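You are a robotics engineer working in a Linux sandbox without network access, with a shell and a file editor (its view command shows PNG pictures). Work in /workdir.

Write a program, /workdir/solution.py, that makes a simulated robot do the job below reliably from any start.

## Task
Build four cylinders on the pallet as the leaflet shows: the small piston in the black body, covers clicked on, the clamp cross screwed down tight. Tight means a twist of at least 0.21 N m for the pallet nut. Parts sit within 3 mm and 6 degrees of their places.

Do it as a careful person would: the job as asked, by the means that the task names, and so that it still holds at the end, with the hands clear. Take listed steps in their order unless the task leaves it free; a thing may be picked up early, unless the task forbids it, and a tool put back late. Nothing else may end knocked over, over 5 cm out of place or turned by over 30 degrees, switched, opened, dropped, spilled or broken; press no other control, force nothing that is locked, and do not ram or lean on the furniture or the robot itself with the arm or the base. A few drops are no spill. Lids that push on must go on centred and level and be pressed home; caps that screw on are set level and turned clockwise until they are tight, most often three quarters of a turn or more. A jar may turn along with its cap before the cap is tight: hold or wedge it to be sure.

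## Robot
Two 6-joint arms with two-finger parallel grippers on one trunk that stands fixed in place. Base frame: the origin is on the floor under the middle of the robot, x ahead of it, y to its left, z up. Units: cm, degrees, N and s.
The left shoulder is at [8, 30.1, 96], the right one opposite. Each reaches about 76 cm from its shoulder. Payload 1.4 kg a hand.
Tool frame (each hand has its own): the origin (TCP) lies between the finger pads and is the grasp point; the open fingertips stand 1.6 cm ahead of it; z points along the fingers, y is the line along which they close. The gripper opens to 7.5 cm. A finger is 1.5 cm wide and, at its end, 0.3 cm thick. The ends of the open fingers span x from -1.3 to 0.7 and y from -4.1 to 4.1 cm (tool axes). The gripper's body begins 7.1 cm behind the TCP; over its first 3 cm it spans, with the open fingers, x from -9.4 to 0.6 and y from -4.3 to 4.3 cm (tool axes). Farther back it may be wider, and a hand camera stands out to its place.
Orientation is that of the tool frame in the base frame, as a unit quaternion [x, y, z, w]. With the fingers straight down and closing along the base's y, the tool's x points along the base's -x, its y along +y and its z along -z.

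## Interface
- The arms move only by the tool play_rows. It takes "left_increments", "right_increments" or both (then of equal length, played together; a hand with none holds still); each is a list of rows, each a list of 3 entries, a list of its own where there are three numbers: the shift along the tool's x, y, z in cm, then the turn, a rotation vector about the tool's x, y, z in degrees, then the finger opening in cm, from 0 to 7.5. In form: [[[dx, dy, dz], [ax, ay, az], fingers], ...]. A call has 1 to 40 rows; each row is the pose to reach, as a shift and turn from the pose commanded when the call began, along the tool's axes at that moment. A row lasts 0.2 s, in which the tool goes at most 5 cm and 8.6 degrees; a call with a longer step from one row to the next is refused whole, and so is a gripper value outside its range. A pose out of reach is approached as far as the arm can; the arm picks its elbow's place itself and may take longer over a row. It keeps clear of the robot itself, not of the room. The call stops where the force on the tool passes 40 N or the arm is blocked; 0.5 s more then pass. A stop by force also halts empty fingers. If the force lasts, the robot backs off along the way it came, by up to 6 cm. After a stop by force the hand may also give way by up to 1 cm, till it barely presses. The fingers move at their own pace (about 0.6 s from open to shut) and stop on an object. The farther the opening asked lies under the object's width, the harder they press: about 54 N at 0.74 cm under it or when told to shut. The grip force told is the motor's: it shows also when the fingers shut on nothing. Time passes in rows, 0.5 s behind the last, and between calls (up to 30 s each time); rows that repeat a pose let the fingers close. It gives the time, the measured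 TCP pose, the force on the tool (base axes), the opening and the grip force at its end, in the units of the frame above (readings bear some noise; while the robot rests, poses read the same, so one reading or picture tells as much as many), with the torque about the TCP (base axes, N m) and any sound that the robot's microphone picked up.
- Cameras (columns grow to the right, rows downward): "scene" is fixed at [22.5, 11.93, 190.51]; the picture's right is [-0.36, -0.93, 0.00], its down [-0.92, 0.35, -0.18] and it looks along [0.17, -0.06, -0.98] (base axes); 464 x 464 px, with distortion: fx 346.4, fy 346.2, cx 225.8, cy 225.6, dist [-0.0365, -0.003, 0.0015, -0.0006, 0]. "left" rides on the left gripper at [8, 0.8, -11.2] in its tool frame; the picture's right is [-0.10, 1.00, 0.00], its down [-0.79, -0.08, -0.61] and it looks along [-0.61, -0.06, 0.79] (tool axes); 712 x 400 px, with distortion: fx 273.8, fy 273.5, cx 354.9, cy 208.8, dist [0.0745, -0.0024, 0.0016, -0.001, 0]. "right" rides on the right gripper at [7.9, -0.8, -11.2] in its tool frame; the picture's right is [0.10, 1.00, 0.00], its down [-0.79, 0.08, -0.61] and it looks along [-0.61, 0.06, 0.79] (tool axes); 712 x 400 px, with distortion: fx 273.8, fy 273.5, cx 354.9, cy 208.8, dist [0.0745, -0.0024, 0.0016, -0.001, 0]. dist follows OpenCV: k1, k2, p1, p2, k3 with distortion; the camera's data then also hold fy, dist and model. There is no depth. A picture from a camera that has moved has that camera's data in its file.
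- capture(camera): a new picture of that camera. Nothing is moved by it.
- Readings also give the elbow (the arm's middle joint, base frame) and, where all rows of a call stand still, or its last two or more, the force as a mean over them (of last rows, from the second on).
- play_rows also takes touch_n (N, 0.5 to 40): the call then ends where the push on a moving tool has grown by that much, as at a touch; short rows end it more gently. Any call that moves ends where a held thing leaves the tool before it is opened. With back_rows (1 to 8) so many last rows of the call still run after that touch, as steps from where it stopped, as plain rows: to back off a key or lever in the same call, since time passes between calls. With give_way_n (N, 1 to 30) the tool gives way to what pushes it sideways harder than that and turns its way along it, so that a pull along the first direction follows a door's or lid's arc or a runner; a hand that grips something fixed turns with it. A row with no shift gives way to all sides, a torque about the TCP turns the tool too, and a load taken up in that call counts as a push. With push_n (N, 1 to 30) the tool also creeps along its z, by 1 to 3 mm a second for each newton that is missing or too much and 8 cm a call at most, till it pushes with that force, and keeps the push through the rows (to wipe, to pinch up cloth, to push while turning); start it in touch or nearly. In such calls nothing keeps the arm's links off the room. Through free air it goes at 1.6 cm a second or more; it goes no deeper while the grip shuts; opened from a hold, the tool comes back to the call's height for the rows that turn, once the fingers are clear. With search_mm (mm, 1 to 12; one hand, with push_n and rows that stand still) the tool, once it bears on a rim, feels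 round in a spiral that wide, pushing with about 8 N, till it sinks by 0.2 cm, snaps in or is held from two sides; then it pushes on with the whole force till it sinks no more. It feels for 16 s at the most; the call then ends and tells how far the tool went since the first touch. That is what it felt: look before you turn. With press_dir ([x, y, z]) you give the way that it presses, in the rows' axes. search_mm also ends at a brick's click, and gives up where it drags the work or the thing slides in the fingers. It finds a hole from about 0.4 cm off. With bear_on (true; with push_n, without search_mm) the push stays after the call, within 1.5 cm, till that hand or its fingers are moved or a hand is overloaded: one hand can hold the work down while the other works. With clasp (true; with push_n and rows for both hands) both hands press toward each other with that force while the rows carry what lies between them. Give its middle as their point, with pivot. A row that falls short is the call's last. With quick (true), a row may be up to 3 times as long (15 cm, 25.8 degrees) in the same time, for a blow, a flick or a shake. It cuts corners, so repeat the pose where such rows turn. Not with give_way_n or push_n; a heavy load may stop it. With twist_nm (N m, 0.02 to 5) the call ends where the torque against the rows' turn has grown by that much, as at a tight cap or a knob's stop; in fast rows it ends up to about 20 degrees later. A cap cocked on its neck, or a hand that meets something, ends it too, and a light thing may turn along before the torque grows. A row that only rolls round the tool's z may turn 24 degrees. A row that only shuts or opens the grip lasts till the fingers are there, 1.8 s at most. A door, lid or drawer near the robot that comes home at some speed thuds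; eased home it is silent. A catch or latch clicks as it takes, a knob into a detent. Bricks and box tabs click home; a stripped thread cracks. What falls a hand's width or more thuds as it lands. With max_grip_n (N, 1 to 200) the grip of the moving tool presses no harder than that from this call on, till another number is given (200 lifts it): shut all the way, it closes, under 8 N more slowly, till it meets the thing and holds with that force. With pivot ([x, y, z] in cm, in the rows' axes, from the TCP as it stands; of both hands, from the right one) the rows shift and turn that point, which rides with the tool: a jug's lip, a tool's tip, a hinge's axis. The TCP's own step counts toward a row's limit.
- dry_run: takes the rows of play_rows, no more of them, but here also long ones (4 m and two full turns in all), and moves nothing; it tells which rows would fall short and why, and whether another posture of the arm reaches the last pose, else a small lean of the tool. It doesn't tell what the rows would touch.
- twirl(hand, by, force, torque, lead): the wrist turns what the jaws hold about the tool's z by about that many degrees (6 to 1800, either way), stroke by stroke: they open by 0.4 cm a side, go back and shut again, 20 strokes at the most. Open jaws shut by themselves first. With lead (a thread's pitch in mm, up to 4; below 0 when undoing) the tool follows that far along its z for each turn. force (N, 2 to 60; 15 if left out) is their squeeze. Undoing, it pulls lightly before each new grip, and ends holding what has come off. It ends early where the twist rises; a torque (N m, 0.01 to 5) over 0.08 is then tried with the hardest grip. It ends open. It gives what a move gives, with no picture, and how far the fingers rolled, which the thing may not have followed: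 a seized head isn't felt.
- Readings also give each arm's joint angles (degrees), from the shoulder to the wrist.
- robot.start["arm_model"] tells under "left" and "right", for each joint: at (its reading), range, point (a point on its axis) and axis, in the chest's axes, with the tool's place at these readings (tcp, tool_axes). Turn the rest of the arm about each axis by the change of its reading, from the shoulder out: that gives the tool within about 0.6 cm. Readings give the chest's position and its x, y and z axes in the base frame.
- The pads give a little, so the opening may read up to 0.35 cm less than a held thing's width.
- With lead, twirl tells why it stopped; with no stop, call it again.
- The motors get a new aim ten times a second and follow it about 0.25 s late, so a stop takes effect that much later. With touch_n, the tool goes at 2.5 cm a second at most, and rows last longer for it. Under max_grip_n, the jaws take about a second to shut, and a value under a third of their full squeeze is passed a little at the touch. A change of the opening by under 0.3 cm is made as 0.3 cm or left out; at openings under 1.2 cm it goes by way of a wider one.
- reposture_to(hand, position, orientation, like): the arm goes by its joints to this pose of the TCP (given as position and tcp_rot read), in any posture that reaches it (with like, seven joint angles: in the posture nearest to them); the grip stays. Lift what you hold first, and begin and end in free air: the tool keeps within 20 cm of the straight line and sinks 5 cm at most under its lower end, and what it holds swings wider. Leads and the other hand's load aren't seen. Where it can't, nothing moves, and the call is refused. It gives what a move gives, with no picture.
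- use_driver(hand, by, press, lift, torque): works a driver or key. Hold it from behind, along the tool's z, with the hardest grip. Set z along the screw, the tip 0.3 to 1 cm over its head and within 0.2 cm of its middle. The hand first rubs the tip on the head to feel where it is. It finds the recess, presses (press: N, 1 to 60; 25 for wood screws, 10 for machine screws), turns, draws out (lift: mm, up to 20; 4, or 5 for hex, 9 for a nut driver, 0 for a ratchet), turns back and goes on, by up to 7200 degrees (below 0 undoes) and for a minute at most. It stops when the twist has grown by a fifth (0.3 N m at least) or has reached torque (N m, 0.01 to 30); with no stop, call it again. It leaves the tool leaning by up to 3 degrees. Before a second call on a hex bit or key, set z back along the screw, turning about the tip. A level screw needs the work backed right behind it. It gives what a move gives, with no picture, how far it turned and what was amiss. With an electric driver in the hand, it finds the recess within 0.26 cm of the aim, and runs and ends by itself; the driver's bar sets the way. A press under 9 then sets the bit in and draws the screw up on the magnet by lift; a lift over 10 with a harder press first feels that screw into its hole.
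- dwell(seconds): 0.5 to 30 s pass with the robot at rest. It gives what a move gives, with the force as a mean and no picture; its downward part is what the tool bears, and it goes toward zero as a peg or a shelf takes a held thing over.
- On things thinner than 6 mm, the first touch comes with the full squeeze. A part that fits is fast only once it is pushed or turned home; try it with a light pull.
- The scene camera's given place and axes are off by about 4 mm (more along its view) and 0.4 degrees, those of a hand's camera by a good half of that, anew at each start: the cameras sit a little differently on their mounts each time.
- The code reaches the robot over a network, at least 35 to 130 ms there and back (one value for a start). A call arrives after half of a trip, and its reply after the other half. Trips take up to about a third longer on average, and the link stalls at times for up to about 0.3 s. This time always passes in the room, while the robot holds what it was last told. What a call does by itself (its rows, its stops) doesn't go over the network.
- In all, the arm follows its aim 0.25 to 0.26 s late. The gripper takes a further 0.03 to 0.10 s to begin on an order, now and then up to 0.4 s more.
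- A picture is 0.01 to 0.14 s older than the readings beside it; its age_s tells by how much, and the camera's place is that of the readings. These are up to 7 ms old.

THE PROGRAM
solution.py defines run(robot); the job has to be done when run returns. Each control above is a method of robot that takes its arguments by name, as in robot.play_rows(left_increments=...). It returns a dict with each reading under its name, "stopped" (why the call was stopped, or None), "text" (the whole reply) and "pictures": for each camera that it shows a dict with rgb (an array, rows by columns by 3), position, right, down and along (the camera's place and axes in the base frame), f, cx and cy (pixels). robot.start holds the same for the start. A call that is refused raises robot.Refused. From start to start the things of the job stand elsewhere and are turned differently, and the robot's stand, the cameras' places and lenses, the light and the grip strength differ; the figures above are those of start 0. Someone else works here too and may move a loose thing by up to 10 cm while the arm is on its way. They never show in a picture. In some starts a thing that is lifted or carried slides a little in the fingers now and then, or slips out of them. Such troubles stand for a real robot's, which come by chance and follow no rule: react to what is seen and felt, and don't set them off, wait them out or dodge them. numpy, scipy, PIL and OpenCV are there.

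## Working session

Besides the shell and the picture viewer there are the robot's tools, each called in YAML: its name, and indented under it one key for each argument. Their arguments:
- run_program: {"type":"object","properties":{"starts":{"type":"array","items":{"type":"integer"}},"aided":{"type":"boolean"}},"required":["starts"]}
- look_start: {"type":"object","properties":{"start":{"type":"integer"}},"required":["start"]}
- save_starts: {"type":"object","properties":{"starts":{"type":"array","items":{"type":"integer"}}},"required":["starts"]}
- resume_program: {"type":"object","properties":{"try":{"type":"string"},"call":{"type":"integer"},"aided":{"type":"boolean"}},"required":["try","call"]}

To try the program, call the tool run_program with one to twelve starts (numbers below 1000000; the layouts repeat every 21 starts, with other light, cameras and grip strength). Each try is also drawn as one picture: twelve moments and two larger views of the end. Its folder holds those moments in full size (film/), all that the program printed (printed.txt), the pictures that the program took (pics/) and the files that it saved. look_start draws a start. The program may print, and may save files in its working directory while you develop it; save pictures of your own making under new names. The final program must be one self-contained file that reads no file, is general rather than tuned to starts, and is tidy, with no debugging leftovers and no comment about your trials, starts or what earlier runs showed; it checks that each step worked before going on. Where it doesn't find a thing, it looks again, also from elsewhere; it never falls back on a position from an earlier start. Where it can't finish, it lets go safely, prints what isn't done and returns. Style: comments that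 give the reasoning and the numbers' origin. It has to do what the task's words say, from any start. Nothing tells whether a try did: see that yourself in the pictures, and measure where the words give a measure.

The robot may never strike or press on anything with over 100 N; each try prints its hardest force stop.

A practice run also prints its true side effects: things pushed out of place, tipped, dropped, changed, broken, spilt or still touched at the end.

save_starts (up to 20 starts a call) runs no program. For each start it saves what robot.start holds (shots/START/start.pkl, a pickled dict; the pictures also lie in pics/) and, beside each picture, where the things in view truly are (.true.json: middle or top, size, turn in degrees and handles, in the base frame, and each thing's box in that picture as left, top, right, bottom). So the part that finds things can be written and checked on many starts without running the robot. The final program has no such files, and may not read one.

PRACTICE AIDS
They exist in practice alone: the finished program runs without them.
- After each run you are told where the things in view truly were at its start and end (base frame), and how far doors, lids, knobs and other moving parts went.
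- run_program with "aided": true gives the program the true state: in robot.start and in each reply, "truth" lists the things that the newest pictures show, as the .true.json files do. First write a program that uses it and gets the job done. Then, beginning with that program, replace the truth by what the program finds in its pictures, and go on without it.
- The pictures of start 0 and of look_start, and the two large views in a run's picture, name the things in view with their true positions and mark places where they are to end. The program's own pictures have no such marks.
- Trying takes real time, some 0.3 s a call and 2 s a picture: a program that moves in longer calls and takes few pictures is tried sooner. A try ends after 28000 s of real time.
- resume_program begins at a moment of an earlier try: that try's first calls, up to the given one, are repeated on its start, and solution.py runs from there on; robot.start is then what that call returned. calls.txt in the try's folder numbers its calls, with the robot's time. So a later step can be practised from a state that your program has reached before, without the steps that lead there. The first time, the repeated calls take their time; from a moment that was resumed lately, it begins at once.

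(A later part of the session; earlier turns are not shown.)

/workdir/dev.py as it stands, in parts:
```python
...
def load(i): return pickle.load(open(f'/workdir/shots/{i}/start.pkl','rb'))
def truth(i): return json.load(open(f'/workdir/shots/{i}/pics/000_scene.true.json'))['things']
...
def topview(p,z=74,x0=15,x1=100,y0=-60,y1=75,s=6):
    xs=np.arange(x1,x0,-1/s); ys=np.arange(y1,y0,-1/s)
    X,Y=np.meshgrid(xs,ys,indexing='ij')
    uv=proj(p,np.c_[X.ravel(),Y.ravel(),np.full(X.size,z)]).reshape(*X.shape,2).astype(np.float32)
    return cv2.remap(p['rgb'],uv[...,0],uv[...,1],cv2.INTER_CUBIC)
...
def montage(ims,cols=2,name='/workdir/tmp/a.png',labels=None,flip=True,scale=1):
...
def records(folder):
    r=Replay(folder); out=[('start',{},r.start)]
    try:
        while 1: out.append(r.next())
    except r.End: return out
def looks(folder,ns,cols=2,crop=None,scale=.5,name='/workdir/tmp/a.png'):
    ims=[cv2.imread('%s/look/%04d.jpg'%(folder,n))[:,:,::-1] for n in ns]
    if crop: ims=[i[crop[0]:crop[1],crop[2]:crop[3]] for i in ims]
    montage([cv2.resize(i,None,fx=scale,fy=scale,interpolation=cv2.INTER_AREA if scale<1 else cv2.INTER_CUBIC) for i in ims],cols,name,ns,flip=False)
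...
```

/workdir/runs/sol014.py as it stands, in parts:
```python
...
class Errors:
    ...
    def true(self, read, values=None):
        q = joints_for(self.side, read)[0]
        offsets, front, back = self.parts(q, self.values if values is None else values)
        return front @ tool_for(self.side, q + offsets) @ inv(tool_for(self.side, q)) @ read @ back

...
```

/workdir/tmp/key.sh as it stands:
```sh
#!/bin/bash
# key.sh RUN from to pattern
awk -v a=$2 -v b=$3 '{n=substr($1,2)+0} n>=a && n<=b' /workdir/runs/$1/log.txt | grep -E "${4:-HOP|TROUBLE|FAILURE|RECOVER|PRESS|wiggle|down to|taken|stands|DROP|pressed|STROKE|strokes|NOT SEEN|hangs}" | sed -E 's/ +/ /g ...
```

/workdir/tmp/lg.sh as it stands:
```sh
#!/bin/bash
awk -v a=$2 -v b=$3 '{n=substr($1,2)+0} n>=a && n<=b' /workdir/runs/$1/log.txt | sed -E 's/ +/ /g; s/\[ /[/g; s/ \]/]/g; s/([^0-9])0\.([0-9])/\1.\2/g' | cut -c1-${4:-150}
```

View /workdir/runs/014_start7/film.png

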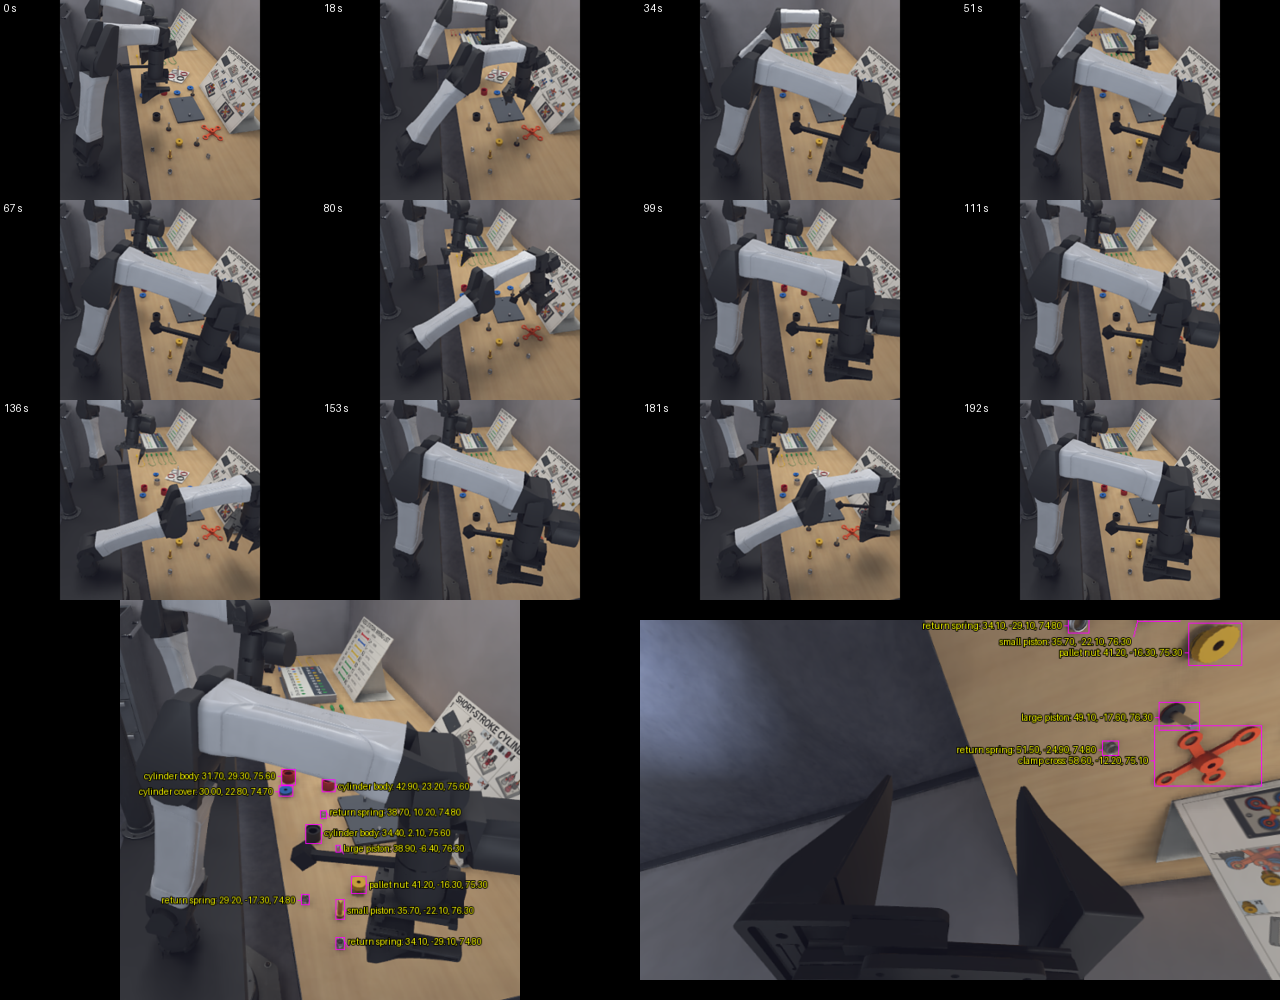

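```bash
cd /workdir; for r in runs/012_* runs/013_* runs/014_*; do grep -h "out of reach" $r/log.txt | head -3 | sed -E 's/ +/ /g; s/\[ /[/g; s/F \[.*w [0-9.]+//; s/hand out of reach, approached as far as the arm can//' | cut -c1-220 | sed "s/^/${r#runs/} /"; done
```

```text
012_start7 [3 4] l 4 rows [39.14 5.37 94.56] lag [0. 0. 0.] : the arm would meet the other arm; short by 0.9 cm and 1.0 degrees)']
012_start7 [5 4] l 4 rows [39.06 5.43 94.61] lag [0. 0. 0.] : the arm would meet the other arm; short by 3.8 cm and 7.0 degrees)']
013_start1 [88 95] l 1 rows [56.61 2.31 78.73] lag [0. 0. 0.] : the arm can't take that pose from this posture; short by 0.0 cm and 4.0 degrees)"]
013_start1 [91 98] l 18 rows [58.09 1.58 86.81] lag [0. 0. 0.] : the arm can't take that pose from this posture; short by 0.8 cm and 0.0 degrees)"]
013_start1 [91 98] TROUBLE the left hand was stopped on its way: out of reach
013_start2 [301 405] l 13 rows [32.34 41.17 100.78] lag [0. 0. 0.] : joint 4 at its end (1 is at the shoulder); short by 1.1 cm and 3.0 degrees)']
013_start2 [301 405] TROUBLE the left hand was stopped on its way: out of reach
014_start14 [5 5] l 4 rows [31.79 5.58 94.76] lag [-4.38 0.64 0.24] : the arm would meet the other arm; short by 0.6 cm and 1.0 degrees)']
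014_start14 [11 11] l 5 rows [56.27 30.84 95.66] lag [-5.33 1.52 -0.66] : joint 4 at its end (1 is at the shoulder); short by 3.0 cm and 5.0 degrees)']
014_start14 [81 119] l 17 rows [60.58 25.89 88.02] lag [-16.89 1.86 0.92] : the arm can't take that pose from this posture; short by 1.1 cm and 0.0 degrees)"]
014_start7 [3 4] l 4 rows [39.1 5.49 94.54] lag [-0.79 -0.73 0.46] : the arm would meet the other arm; short by 0.9 cm and 1.0 degrees)']
014_start7 [5 4] l 4 rows [38.95 5.54 94.58] lag [-11.54 0.68 0.42] : the arm would meet the other arm; short by 3.5 cm and 6.0 degrees)']
014_start7 [7 6] l 6 rows [48.2 20.49 94.42] lag [-15.79 3.9 0.58] : joint 4 at its end (1 is at the shoulder); short by 1.0 cm and 1.0 degrees)']
```

```bash
cd /workdir; tmp/lg.sh 014_start14 26 40 260 | tail -22; echo; tmp/key.sh 014_start13 0 400 "" 260; tmp/key.sh 014_start15 0 100 "" 260;  tmp/key.sh 014_start10 0 400 "" 200
```

```text
[26 30] counts []
[26 30] HOP pallet [47.75 26.26] left cost 1.5 tilt 20 yaws -65 28 [46.38 6.85 75.] True
[27 38] l 16 rows [52.58 24.76 85.77] lag [-4.91 1.69 -.64] F [1. -.3 -.5] T [.01 .02 .03] w 3.39 
[28 38] look shift [.05 .25 -.03] [.31 .05 .14] basepl:.97/167 clampc:.59/94 largep:.84/26 largep:.80/34 spring:.88/6 pallet:.94/425 cover:.95/20 spring:.80/12 cover:.83/41
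[28 38] gap 10.6 miss [4.94 -1.34 7.98]
[29 41] l 8 rows [47.84 26.06 77.86] lag [-5.07 1.99 -.27] F [2.7 -1. .5] T [-.01 .03 0.] w 3.39 
[30 43] l 6 rows [50.81 25.93 78.] lag [-4.73 2.06 -.52] F [-2.7 -.3 -.6] T [0. .01 0.] w 3.39 
[31 44] l 1 rows [50.87 25.88 77.96] lag [-4.79 2.11 -.72] F [-2.2 .1 .7] T [-.04 -.01 0.] w 3.39 
[32 44] l 1 rows [50.93 25.86 77.83] lag [-4.85 2.13 -.8] F [-.8 -.8 .1] T [-.02 .04 -.03] w 3.39 
[33 45] l 1 rows [50.94 25.83 77.82] lag [-4.86 2.16 -.87] F [-.8 -.7 .4] T [-.02 0. -.04] w 3.39 
[34 45] look shift [-.05 -.02 -.01] [-.02 .04 .09] basepl:.82/145 clampc:.67/39 largep:.69/23 largep:.76/36 spring:.42/5 pallet:.17/752 cover:.94/15 spring:.87/15 cover:.92/47
[34 45] looked for ['pallet', 'spring'] new []
[34 45] gap 10.6 miss [3.21 -.54 .05]
[35 50] l 18 rows [44.46 25.73 89.08] lag [-4.7 1.25 -.11] F [1.5 .5 0.] T [-.03 -.01 .02] w 7.5 
[36 50] look shift [-.02 .07 -.02] [-.02 .04 .07] basepl:.97/215 clampc:1.00/22 cover:.89/27 largep:.64/16 pallet:.26/603 silver:.42/39 cover:1.00/8
[36 50] looked for ['pallet', 'silver body', 'spring'] new [('silver body', array([48.5 , 44.41]))]
[37 53] l 6 rows [37.39 31.45 88.53] lag [-4.62 1.09 .46] F [.3 -.4 .8] T [-.02 .01 0.] w 7.5 
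[38 53] look shift [-.12 -.03 -.02] [-.03 0. .09] basepl:.55/106 largep:.27/8 pallet:.27/456 spring:.87/14 redbod:.87/76 blackb:.06/19 redbod:.97/59 cover:.13/17 cover:.12/33 silver:.50/23
[39 55] l 4 rows [37.27 31.42 88.51] lag [-4.62 1.09 .46] F [1.1 -.2 -.6] T [-.01 .03 -.02] w 7.5 
[40 55] look shift [0. -.07 -.01] [-.02 0. -.08] basepl:.98/177 largep:1.00/6 pallet:.23/464 spring:.95/14 redbod:.89/76 blackb:.99/18 redbod:.96/59 cover:.77/17 cover:.81/31 silver:.46/24
[40 55] looked for ['pallet', 'spring'] new [('pallet', array([49.5 , 26.41])), ('spring', array([65.12, 25.26]))]
[40 55] HOP pallet [49.5 26.41] left cost 1.4 tilt 20 yaws -60 32 [46.35 6.88 75.] True

[26 31] HOP pallet [51.21 35.12] left cost 2.5 tilt 20 yaws -70 46 [46.1 2.55 75.] True
[39 49] taken pallet width 1.53 off [.11 .01 .78]
[44 58] FAILURE the pallet left the fingers
[44 58] DROPPED pallet [41.44 5.33] 80.11484739931085 : [[1.0, .0, .0003], [.0, 1.0, .0], [-.0003, .0, 1.0]]
[217 278] TROUBLE no pallet is to be seen
[26 32] HOP pallet [53.75 40.99] left cost 2.0 tilt 25 yaws -65 27 [51.65 2.18 75.] True
[35 47] taken pallet width 1.53 off [.32 -.01 .85]
[38 52] FAILURE the pallet left the fingers
[38 52] DROPPED pallet [52.93 28.69] 80.0989090198668 : [[1.0, .0, .0], [.0, 1.0, .0], [.0, .0, 1.0]]
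[42 56] HOP pallet [52.75 35.53] left cost .4 tilt 20 yaws 70 -32 [51.65 2.19 75.] True
[53 69] taken pallet width 1.53 off [.25 .07 1.1]
[70 87] down to 1.90 [.07 .06 .29]
[71 88] down to 1.0 [.06 .1 .24]
[74 90] stands pallet [0. .06 -.01] lean .1
[74 90] HOP black body [33.65 14.49] right cost 1.4 tilt 35 yaws 60 80 [55.11 -1.1 75.8] True
[84 108] taken black body width 3.87 off [.19 0. .8]
[26 26] HOP pallet [72.02 33.23] left cost 2.7 tilt 50 yaws 15 -58 [57.58 -3.19 75.] True
[36 40] taken pallet width 1.54 off [.5 -.04 .86]
[46 52] down to 1.90 [-.02 -.01 -.22]
[47 54] down to 1.0 [.06 -.07 .04]
[50 56] stands pallet [.03 -.03 .05] lean .1
[50 56] HOP red body [62.02 18.44] left cost 2.3 tilt 45 yaws -10 -75 [60.95 .16 75.8] True
[63 70] taken red body width 3.88 off [.43 -.05 .92]
[80 88] down to .96 [.11 -.04 .02]
[81 88] down to .8 [.05 -.01 -.09]
[84 91] stands red body [-.04 .06 .04] lean .3
[227 264] TROUBLE no black body is to be seen
```

```bash
cd /workdir; tmp/lg.sh 014_start13 26 52 200 | grep -v "look shift"; echo; tmp/lg.sh 014_start15 35 40 200 | grep -v "look shift"; echo;  tmp/lg.sh 014_start10 0 92 330 | grep -E "new|counts|black" | cut -c1-330 | tail -32; python -c "
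import dev; dev.looks('/workdir/runs/014_start13',[41,46,48,50],2,scale=.5)"; ls runs/014_start13/look | head -20
```

```text
[26 31] r 5 rows [33.55 -42.6 97.] lag [-.36 -.08 0.] F [.4 .1 .5] T [.02 -.03 .06] w 7.5 
[26 31] mount [-.39 -.08 .34 -.03 .03 0.] .9642857142857143
[26 31] new []
[26 31] new [('clamp cross', array([56.08, -26.6]))]
[26 31] new []
[26 31] new [('nut', array([43.21, -44.06]))]
[26 31] new []
[26 31] new [('spring', array([58.16, -39.39]))]
[26 31] counts []
[26 31] HOP pallet [51.21 35.12] left cost 2.5 tilt 20 yaws -70 46 [46.1 2.55 75.] True
[27 38] l 17 rows [51.15 35.48 85.48] lag [0. -.23 -.32] F [-.8 -.7 .9] T [.01 .01 .04] w 3.43 
[28 38] gap 14.030077 miss [.03 .34 7.74]
[29 41] l 7 rows [51.31 35.19 78.22] lag [-.11 -.16 -.28] F [.5 -1. .4] T [.01 .02 0.] w 3.43 
[30 42] l 1 rows [51.15 35.2 77.85] lag [-.07 -.11 -.37] F [1.3 -.7 .6] T [.04 .04 -.03] w 3.43 
[31 42] l 1 rows [51.08 35.16 77.6] lag [.04 -.02 -.2] F [-1.5 -.8 -.3] T [.01 0. .01] w 3.43 
[32 43] l 1 rows [51.18 35.05 77.45] lag [.06 .19 .11] F [-3.6 -1. .6] T [.01 -.06 .06] w 3.43 
[33 44] l 1 rows [51.05 35.26 77.65] lag [.2 .18 .24] F [-1. .3 -.7] T [.02 -.01 0.] w 3.43 
[34 44] gap 14.07318 miss [-.17 -.15 -.19]
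[35 45] l 1 rows [51.46 35.22 78.01] lag [-.07 .23 -.02] F [2.2 .9 -.8] T [0. .03 -.02] w 3.43 
[36 46] l 1 rows [51.14 35.38 77.61] lag [-.02 .11 .14] F [-1.5 -.4 .4] T [0. 0. .02] w 3.43 
[37 47] l 1 rows [51.15 35.27 77.63] lag [.02 .1 .28] F [0. .4 -.9] T [.02 -.02 0.] w 3.43 
[38 48] l 1 rows [51.12 35.32 77.65] lag [.08 .05 .4] F [-1.9 -.6 .6] T [.01 .02 .02] w 3.43 
[39 49] l 1 rows [51.17 35.28 77.66] lag [.03 .09 .38] F [-.3 -.2 -.1] T [.03 -.17 -.03] w 1.53 
[39 49] taken pallet width 1.53 off [.11 .01 .78]
[40 50] l 3 rows [50.72 35.16 77.94] lag [.53 .15 1.34] F [-2.8 -.3 -2.8] T [.02 -.09 -.01] w 1.53 
[41 50] hold share .95/742 surprise .9 loose [-.03 .04 -.03 .01 -.04 -.11] used [-.03 .04 -.03 .02 -.03 -.11]
[42 52] l 4 rows [50.72 35.23 77.94] lag [.52 .11 1.32] F [.5 -.1 -4.1] T [-.02 -.05 -.01] w 1.53 
[43 52] hold share .94/742 surprise .9 loose [-.03 .04 -.03 .02 -.04 -.11] used [-.03 .04 -.03 .02 -.03 -.11]
[44 58] l 22 rows [41.88 4.85 83.76] lag [4.07 -2.5 -1.39] F [-4.6 .7 9.5] T [.1 .04 .09] w .73 
[44 58] FAILURE the pallet left the fingers
[44 58] DROPPED pallet [41.44 5.33] 80.11484739931085 : [[1.0, .0, .0003], [.0, 1.0, .0], [-.0003, .0, 1.0]]
[45 60] l 8 rows [41.96 4.87 86.11] lag [.01 .03 1.04] F [-2.3 2.4 -2.8] T [-.06 -.05 .01] w .71 
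[46 60] looked for ['pallet', 'cover'] new []
[47 64] l 14 rows [34.88 10.02 88.76] lag [-.01 -.12 .25] F [1.2 .3 0.] T [.05 -.01 .01] w 7.5 
[48 64] looked for ['pallet', 'cover', 'spring'] new [('cover', array([54.45, 14.6]))]
[49 65] l 2 rows [34.83 9.97 88.79] lag [.05 -.08 .21] F [.4 -.4 -.1] T [0. .03 -.01] w 7.5 
[50 65] looked for ['pallet', 'spring'] new []
[51 68] l 5 rows [27.97 16.37 88.82] lag [.12 -.09 .19] F [.5 -.5 .6] T [.03 .03 .02] w 7.5 

[35 47] l 1 rows [53.75 41.04 77.8] lag [-.04 -.15 -.24] F [1.8 1.4 1.9] T [-.02 .31 -.05] w 1.53 
[35 47] taken pallet width 1.53 off [.32 -.01 .85]
[36 48] l 3 rows [53.4 40.9 78.02] lag [.37 -.04 .8] F [-3.8 -.8 -3.] T [.01 -.09 -.01] w 1.53 
[37 48] hold share .85/779 surprise .3 loose [-.01 .03 .01 -.01 0. -0.] used [-.01 .03 .01 -0. 0. -0.]
[38 52] l 19 rows [53.8 28.39 83.78] lag [0. 0. 0.] F [.3 -.2 -.4] T [-.02 -.04 .01] w .0 ['stopped in row 9 (left hand): the held thing left the tool; the commanded pose is now the measured one']
[38 52] FAILURE the pallet left the fingers
[38 52] DROPPED pallet [52.93 28.69] 80.0989090198668 : [[1.0, .0, .0], [.0, 1.0, .0], [.0, .0, 1.0]]
[39 53] l 4 rows [53.67 28.47 86.28] lag [.13 -.09 .5] F [-.6 .6 -.3] T [.02 0. .02] w .0 
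[40 53] looked for ['pallet'] new [('pallet', array([52.74, 35.6]))]

[26 26] new [('pallet', array([72.02, 33.23])), ('cover', array([65.24, 10.72])), ('red body', array([35.47, 8.8])), ('red body', array([62.13, 18.51])), ('silver body', array([38.24, 21.])), ('silver body', array([43.86, -2.05])), ('large piston', array([68.14, -1.24]))]
[26 26] new [('clamp cross', array([63.32, -23.53])), ('cover', array([54.73, 21.17])), ('small piston', array([51.24, -20.06]))]
[26 26] new [('cover', array([37.37, -29.15])), ('nut', array([42.37, -14.6])), ('spring', array([39. , -22.22])), ('spring', array([32.52, -11.78]))]
[26 26] new [('cover', array([33.83, -38.95])), ('large piston', array([49.38, -42.72])), ('large piston', array([40.78, -38.63]))]
[26 26] new [('spring', array([49.71, -36.09]))]
[26 26] new [('spring', array([64.95, -36.78]))]
[26 26] counts [('black body', 0), ('silver body', 2)]
[28 33] looked for ['black body'] new []
[31 36] looked for ['black body'] new []
[38 41] looked for ['black body'] new []
[40 46] looked for ['black body', 'large piston', 'spring'] new []
[43 49] looked for ['black body', 'large piston', 'spring'] new []
[50 56] looked for ['black body', 'large piston'] new []
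[52 60] looked for ['black body', 'large piston'] new []
[58 65] looked for ['black body', 'large piston'] new []
[65 72] looked for ['black body', 'large piston'] new []
[67 76] looked for ['black body', 'large piston'] new [('large piston', array([67.57, -5.08]))]
[70 78] looked for ['black body'] new []
[74 82] looked for ['black body'] new []
[77 84] looked for ['black body'] new []
[84 91] looked for ['black body'] new []
[86 96] looked for ['black body'] new []
[88 98] looked for ['cover', 'black body'] new []
[90 100] looked for ['cover', 'black body'] new []
[92 103] looked for ['cover', 'black body'] new []
0013.jpg
0026.jpg
0028.jpg
0034.jpg
0041.jpg
0043.jpg
0046.jpg
0048.jpg
0050.jpg
0052.jpg
0054.jpg
0056.jpg
0058.jpg
0060.jpg
0062.jpg
0064.jpg
0066.jpg
0068.jpg
0070.jpg
0072.jpg
```

```bash
cd /workdir; ls tmp | tr '\n' ' '; echo; ls shots | tr '\n' ' '; ls tmp/ds; cat ex_base.py | head -30; python - <<'E'
import dev,numpy as np
for i in range(21):
    T=dev.truth(i)
    d=[(min(np.hypot(t['centre'][0]-6,t['centre'][1]-s*30) for s in (1,-1)),t['name'].split()[-1],t['centre'][:2]) for t in T]
    d.sort(reverse=True)
    print(i,len(T),[(round(a,1),b,c) for a,b,c in d if a>63])
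print(dev.load(0)['arm_model']['left'])
E
```

```text
M.pkl a.png a0.png a1.png a1.py b.png ba.py c1.py c2.pkl c2.py c3.py c4.pkl c4.py c5.py c6.py cnt.py d1.py ds ds.py dump.py e1.py e2.py e3.py e4.py ed.py ev.py ex_ins.py f1.py fake fake.py h.png k1.py key.sh lg.sh lint.py m1.py m2.py pm.py press.py q1.py replay.py rp s0.png sc0.png sc1.png servo.py servo2.py t1.py t2.py t3.py t4.py top0.png top1.png x1.py x2.py 
0 1 10 11 12 13 14 15 16 17 18 19 2 20 21 22 23 24 25 26 27 28 29 3 30 31 32 33 34 35 36 37 38 39 4 5 6 7 8 9 012_start0
012_start1
012_start2
012_start3
012_start4
012_start6
012_start7
012_start8
import time, pickle
import numpy as np, cv2
from scipy.spatial.transform import Rotation as Rot

def rotv(v): return Rot.from_rotvec(np.radians(v)).as_matrix()
def vec(R): return np.degrees(Rot.from_matrix(R).as_rotvec())
DOWN=np.diag([-1.,1,-1])
def orient(yaw,tilt): return rotv([0,0,yaw])@rotv([0,-tilt,0])@DOWN
def joints(side,p,R):
    """side +1 left, -1 right -> (stretch, q1,q2,q3,q4,q5,q6)"""
    w=p-16.63*R[:,2]-4.40*R[:,0]-[6,30*side,96]
    a=np.arctan2(w[1],w[0]); u=np.array([np.cos(a),np.sin(a),0]); v=np.array([-u[1],u[0],0])
    z=R[:,2]
    pitch=np.arctan2(z@u,-z[2]); out=np.arcsin(np.clip(z@v,-1,1))
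    r=np.hypot(w[0],w[1])-2-7.4*np.sin(pitch); h=w[2]+7.4*np.cos(pitch)
    d=np.hypot(r,h)
    bend=np.arccos(np.clip((d*d-26.4**2-25.225**2)/(2*26.4*25.225),-1,1))
    q2=np.arctan2(r,h)-np.arctan2(25.225*np.sin(bend),26.4+25.225*np.cos(bend))
    q2=np.degrees(q2); q3=np.degrees(bend)+13.76; q4=180-np.degrees(pitch)-q2-q3
    x0=-(u*np.cos(pitch)+np.array([0,0,1])*np.sin(pitch)); y0=np.cross(z,x0)
    roll=np.degrees(np.arctan2(R[:,0]@y0,R[:,0]@x0))
    return np.array([d,-side*np.degrees(a),q2,q3,q4,90+side*np.degrees(out),-side*roll])
def ok(side,p,R,dmax=51.0):
    j=joints(side,p,R)
    return j[0]<dmax and j[2]>-80 and j[3]<172 and abs(j[4])<86 and abs(j[5]-90)<84 and abs(j[6])<116
LOG=[]
class Arm:
    def __init__(s,robot,name):
        s.r=robot; s.n=name; s.side=1 if name=='left' else -1; s.take(robot.start); s.cp,s.cR=s.p.copy(),s.R.copy(); s.g=7.5
    def take(s,rep):
0 16 []
1 16 [(np.float64(67.4), 'body', [68.3, 4.4])]
2 16 [(np.float64(67.1), 'spring', [72.9, -35.6]), (np.float64(63.2), 'pallet', [69.1, 33.3])]
3 16 []
4 16 [(np.float64(66.8), 'piston', [71.9, -19.0])]
5 16 [(np.float64(74.6), 'piston', [80.3, -23.0])]
6 16 [(np.float64(63.5), 'body', [68.9, 21.6])]
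7 16 []
8 16 []
9 16 [(np.float64(70.3), 'body', [69.6, 0.0]), (np.float64(65.2), 'piston', [67.4, -8.0])]
10 16 [(np.float64(67.5), 'piston', [67.0, -1.0]), (np.float64(64.6), 'pallet', [70.5, 33.0])]
11 16 [(np.float64(65.7), 'spring', [65.1, 1.4])]
12 16 [(np.float64(63.9), 'piston', [62.7, 0.5])]
13 16 []
14 16 []
15 16 [(np.float64(69.6), 'cross', [75.5, -25.6]), (np.float64(64.8), 'piston', [65.6, 4.5])]
16 16 [(np.float64(64.1), 'piston', [70.1, -29.7]), (np.float64(64.0), 'body', [64.3, -3.6])]
17 16 []
18 16 []
19 16 []
20 16 []
{'at': [-1.72, 12.2, 0.0, 91.8, 76.09, 90.21, -1.7], 'range': [[-148.0, 173.0], [-88.0, 118.0], [0.0, 0.0], [2.0, 175.0], [-88.0, 88.0], [2.0, 178.0], [-118.0, 118.0]], 'point': [[6.0, 30.0, -4.09], [8.0, 30.06, 0.0], [8.0, 30.06, 0.0], [13.57, 30.23, 25.8], [38.79, 30.98, 25.7], [42.72, 31.11, 18.29], [38.77, 31.0, 14.77]], 'axis': [[0.0, 0.0, -1.0], [-0.0301, 0.9995, 0.0], [0.0, 0.0, 0.0], [-0.0301, 0.9995, 0.0], [-0.0301, 0.9995, 0.0], [0.9995, 0.0301, -0.0016], [0.0017, -0.0036, 1.0]], 'slides': [False, False, False, False, False, False, False], 'tcp': [34.35, 31.04, 1.68], 'tool_axes': [[-1.0, -0.0005, 0.0017], [-0.0005, 1.0, 0.0036], [-0.0017, 0.0036, -1.0]]}
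```

```bash
cd /workdir; cat tmp/pm.py | head -60; python - <<'E'
import dev,numpy as np,json,glob
for i in range(21):
    T=[]
    for f in glob.glob('shots/%d/pics/*.true.json'%i)+glob.glob('shots/%d/pics/*.true.json'%(i+21)):
        for t in json.load(open(f))['things']:
            if all(np.hypot(*(np.array(t['centre'][:2])-u['centre'][:2]))>1.5 for u in T): T.append(t)
    d=[(min(np.hypot(t['centre'][0]-6,t['centre'][1]-s*30) for s in (1,-1)),t['name'].split()[-1],t['centre'][:2]) for t in T]
    d.sort(reverse=True)
    print(i,len(T),[(round(float(a),1),b,c) for a,b,c in d if a>63])
E
```

```text
import scipy.sparse as sp
PAR=dict(bx=10,by=7.2,bt=.8,pin=6.6,pr0=.6,pr1=.4,ph=1.4,pc=.18,pcz=.25,sx=9.2,sy=6.4,sr=.45,sh=.08,
 px=7.9,py=6.2,deck=.8,pitch=3.42,ro=2.4,ri=2.08,rh=.55,rc=.12,h0=.63,h1=.43,tr=.8,th=4.6,sr2=.4,top=8.1,tc=.12,tcz=.2,
 br=2.0,bh=3.15,cb=1.6,cbc=.12,cbz=2.6,bore=1.3,bore_s=1.0,bc=.12,
 lr=1.25,lh=.5,smr=.95,smh=.5,rod=.5,pt=4.6,ptc=.12,spr=.8,sph=1.6,
 cr=1.98,ch=1.36,cz=.5,plug=1.55,chole=.6,
 hub=1.38,hubh=2.2,hubi=.5,eo=1.22,ei=.7,eh=.48,arm=.6,ah=.48,
 nr=1.78,nh=2.6,nz=1.6,nn=.8,nc=1.1,ncz=.2,ni=.45)
def build(P):
    g=type('G',(),P); S=dict(SHAPES)
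    s=Shape().slab(PLATE,rounded(g.bx,g.by,.2),0,g.bt)
    for x,r in((g.pin,g.pr0),(-g.pin,g.pr1)): s.lathe(STEEL,[(r,g.bt),(r,g.bt+g.ph-g.pcz),(r-g.pc,g.bt+g.ph),(0,g.bt+g.ph)],(x,0))
    for x in(-g.sx,g.sx):
        for y in(-g.sy,g.sy): s.lathe(STEEL,[(g.sr,g.bt+g.sh),(0,g.bt+g.sh)],(x,y))
    S['base']=s
    s=Shape().slab(WHITE,rounded(g.px,g.py,.5),0,g.deck); D=g.deck
    for at,st in NESTS: s.lathe(st,[(g.ro,D),(g.ro,D+g.rh),(g.ri+g.rc,D+g.rh),(g.ri,D+g.rh-g.rc),(g.ri,D)],np.sign(at)*g.pitch)
    for x,r in((g.pin,g.h0),(-g.pin,g.h1)): s.lathe(HOLE,[(r,D+.005),(0,D+.005)],(x,0))
    S['pallet']=s.lathe(SILVER,[(g.tr,D),(g.tr,g.th),(g.sr2,g.th),(g.sr2,g.top-g.tcz),(g.sr2-g.tc,g.top),(0,g.top)])
    for n,st,b in(('red',RED,g.bore),('black',BLACK,g.bore_s),('silver',SILVER,g.bore)):
        S[n+' body']=Shape().lathe(st,[(0,0),(g.br,0),(g.br,g.bh),(g.cb+g.cbc,g.bh),(g.cb,g.bh-g.cbc),(g.cb,g.cbz),(b+g.bc,g.cbz),(b,g.cbz-g.bc),(b,.4),(0,.4)])
    for n,a,b,r,h in(('large',BLACK,STEEL,g.lr,g.lh),('small',BRASS,BRASS,g.smr,g.smh)):
        S[n+' piston']=Shape().lathe(a,[(0,0),(r,0),(r,h),(0,h)]).lathe(b,[(g.rod,h),(g.rod,g.pt-g.ptc),(g.rod-g.ptc,g.pt),(0,g.pt)])
    S['spring']=Shape().lathe(COIL,[(0,0),(g.spr,0),(g.spr,g.sph),(0,g.sph)])
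    S['cover']=Shape().lathe(BLUE,[(g.chole,0),(g.plug,0),(g.plug,g.cz),(g.cr,g.cz),(g.cr,g.ch),(g.chole,g.ch),(g.chole,0)])
    s=Shape().lathe(ORANGE,[(g.hubi,0),(g.hub,0),(g.hub,g.hubh),(g.hubi,g.hubh),(g.hubi,0)])
    for at,_ in NESTS:
        x,y=np.sign(at)*g.pitch
        s.lathe(ORANGE,[(g.ei,0),(g.eo,0),(g.eo,g.eh),(g.ei,g.eh),(g.ei,0)],(x,y))
        o,c=unit(np.array([x,y])),unit(np.array([-y,x]))
        s.slab(ORANGE,np.array([o*a+c*b for a,b in((1,-g.arm),(3.9,-g.arm),(3.9,g.arm),(1,g.arm))]),0,g.ah)
    S['cross']=s
    S['nut']=Shape().lathe(YELLOW,[(g.ni,0),(g.nc,0),(g.nc,g.ncz),(g.nn,g.ncz),(g.nn,g.nz),(g.nr,g.nz),(g.nr,g.nh),(g.ni,g.nh),(g.ni,0)])
    return S
def dshape(a,b,own,num):
    """displacement of samples between shapes a and b"""
    out=np.zeros_like(own)
    for n in np.unique(num):
        m=num==n
        if n>=1000:
            if len(a.lines)!=len(b.lines): continue
            (p,q),(p2,q2)=a.lines[n-1000],b.lines[n-1000]; t=((own[m]-p)@(q-p)/norm(q-p)**2)[:,None]; out[m]=(p2-p)*(1-t)+(q2-q)*t
        else:
            li,j=divmod(n,40); _,pa,at=a.lathes[li]; _,pb,at2=b.lathes[li]; d=(pb-pa)[j%20]
            out[m]=at2-at+unit((own[m]-at)*[1,1,0])*d[0]+UP*d[1]*(j<20)
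    return out
def ba(views,PAR,objs,width,reach,psig=0.15,fixed=()):
    """views: dict(pic,eye,things=[objkey],extra=callable(C)->things); objs: key->[name,pose,sigma6,pose0]"""
    S=build(PAR); keys=[k for k in PAR if k not in fixed]; dS=[build({**PAR,k:PAR[k]+1e-3}) for k in keys]
    oc={k:len(keys)+6*i for i,k in enumerate(objs)}; c0=len(keys)+6*len(objs); N=c0+6*len(views)
    prior=np.r_[[1/psig**2]*len(keys),np.concatenate([1/np.maximum(objs[k][2],1e-4)**2 for k in objs]),[1,1,1,.1,.1,.1]*len(views)]
    x0=np.zeros(N)
    for k,o in objs.items():
        d=inv(o[3])@o[1]; x0[oc[k]:oc[k]+6]=np.r_[d[:3,3],turn_of(d)]
    data=[]
    for vi,v in enumerate(views):
        pic=v['pic']; C=inv(v['eye']); th=[(S[objs[k][0]],C@objs[k][1]) for k in v['things']]
        e=Edges(pic,th+v['extra'](C),len(th),outline_only=reach>4.5); place,st=e.candidates(reach); X=e.points
        pull=np.stack([((pic.project(X+1e-3*a)-pic.project(X))*e.normal).sum(1) for a in np.eye(3)],1)*1e3
        A=np.zeros((len(X),N)); A[:,c0+6*vi:c0+6*vi+6]=np.c_[pull,np.radians(np.cross(X,pull))]
0 16 []
1 16 [(67.4, 'body', [68.3, 4.4])]
2 16 [(67.1, 'spring', [72.9, -35.6]), (63.2, 'pallet', [69.1, 33.3])]
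3 16 []
4 16 [(66.8, 'piston', [71.9, -19.0])]
5 16 [(74.6, 'piston', [80.3, -23.0])]
6 16 [(63.5, 'body', [68.9, 21.6])]
7 16 []
8 16 []
9 16 [(70.3, 'body', [69.6, 0.0]), (65.2, 'piston', [67.4, -8.0])]
10 16 [(67.5, 'piston', [67.0, -1.0]), (64.6, 'pallet', [70.5, 33.0])]
11 16 [(65.7, 'spring', [65.1, 1.4])]
12 16 [(63.9, 'piston', [62.7, 0.5])]
13 16 []
14 16 []
15 16 [(69.6, 'cross', [75.5, -25.6]), (64.8, 'piston', [65.6, 4.5])]
16 16 [(64.1, 'piston', [70.1, -29.7]), (64.0, 'body', [64.3, -3.6])]
17 16 []
18 16 []
19 16 []
20 16 []
```

```bash
cd /workdir; python - <<'E'
import dev,numpy as np,cv2
ims=[]
for i in (5,9,15):
    s=dev.load(i); ims.append(dev.topview(s['pictures']['scene'],s=5,x0=20,x1=100,y0=-55,y1=55))
    if i==5:
        for t in dev.truth(i): print(t['name'],t['centre'])
dev.montage(ims,2,flip=False,labels=[5,9,15])
E
```

```text
cylinder pallet [62.8, 30.2, 78.0]
cylinder body [43.0, 9.0, 75.6]
large piston [80.3, -23.0, 76.3]
return spring [51.4, -11.7, 74.8]
cylinder body [44.0, 41.7, 75.6]
small piston [41.5, -33.7, 76.3]
return spring [49.6, -38.1, 74.8]
cylinder body [49.0, 31.3, 75.6]
large piston [49.1, -32.0, 76.3]
return spring [37.4, 16.5, 74.8]
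cylinder body [42.7, 49.7, 75.6]
large piston [36.8, -19.8, 76.3]
return spring [59.5, -30.0, 74.8]
clamp cross [63.8, -15.3, 75.1]
cylinder cover [43.1, 18.9, 74.7]
cylinder cover [34.8, 21.3, 74.7]
```

View /workdir/tmp/a.png

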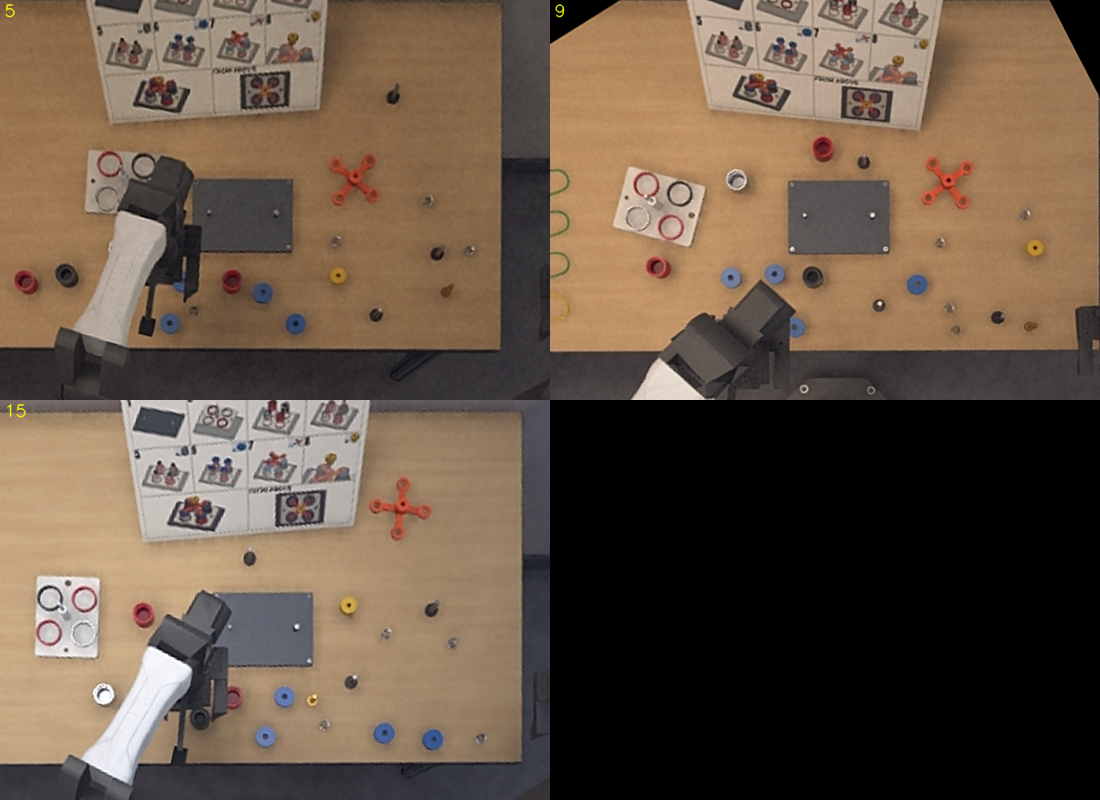

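```bash
cd /workdir; cat tmp/dump.py; (for r in 1 2 6 8 9 10 11 12 13 15; do python tmp/dump.py 014_start$r /workdir/runs/sol014.py; done > tmp/dump.log 2>&1 &) ; python - <<'E'
import dev,numpy as np,cv2
R=dev.records('/workdir/runs/014_start10')
ims=[list(R[n][2]['pictures'].values())[0]['rgb'] for n in (4,6,17,19)]
dev.montage(ims,2,labels=[4,6,17,19])
print([ (t['name'],t['centre']) for t in dev.truth(10) if 'body' in t['name']])
E
```

```text
# dump.py RUN sol.py : replays, stores the world before and after each look
import sys,os,pickle,copy; sys.path.insert(0,'/workdir')
import dev,numpy as np
run,sol=sys.argv[1:3]
os.makedirs('/workdir/tmp/ds/'+run,exist_ok=True); os.chdir('/workdir/tmp/ds/'+run)
src=open(sol).read().replace("cv2.imwrite('look/","0 and cv2.imwrite('look/")
S={}; exec(compile(src,sol,'exec'),S)
out=[]
def snap(w):
    ix=lambda t: w.things.index(t) if t in w.things else None
    return copy.deepcopy(dict(things=[{**vars(t),'kind':t.kind.name} for t in w.things],doubt=w.doubt.astype(np.float64),
      eyes=[dict(mount=e.mount,given_mount=e.given_mount,gain=e.gain,opening=e.opening,hold=e.hold,taken=e.taken,load=ix(e.load),values=e.errors.values,posture=e.errors.posture) for e in w.eyes]))
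ov=S['World'].open_view; ln=S['World'].learn; cur={}
def open_view(self,eye,data,rd):
    cur.clear(); cur.update(n=S['_R'][0].n,eye=self.eyes.index(eye),before=snap(self),read=rd); return ov(self,eye,data,rd)
def learn(self,view,scatter=None):
    ln(self,view,scatter); a=snap(self); del a['doubt']
    out.append({**cur,'after':a,'tool':view.camera()@np.linalg.inv(view.eye.mount),'scatter':{self.things.index(t):v for t,v in (scatter or {}).items() if t in self.things},
       'shares':{self.things.index(t):(view.shares[t],view.counts[t]) for t in view.shares if t in self.things}})
S['World'].open_view,S['World'].learn=open_view,learn
r=dev.Replay('/workdir/runs/'+run)
try: S['run'](r)
except r.End: pass
pickle.dump(out,open('looks.pkl','wb')); print(run,len(out))
[('cylinder body', [34.4, 8.7, 75.6]), ('cylinder body', [42.8, -2.0, 75.6]), ('cylinder body', [37.1, 21.1, 75.6]), ('cylinder body', [60.9, 18.6, 75.6])]
```

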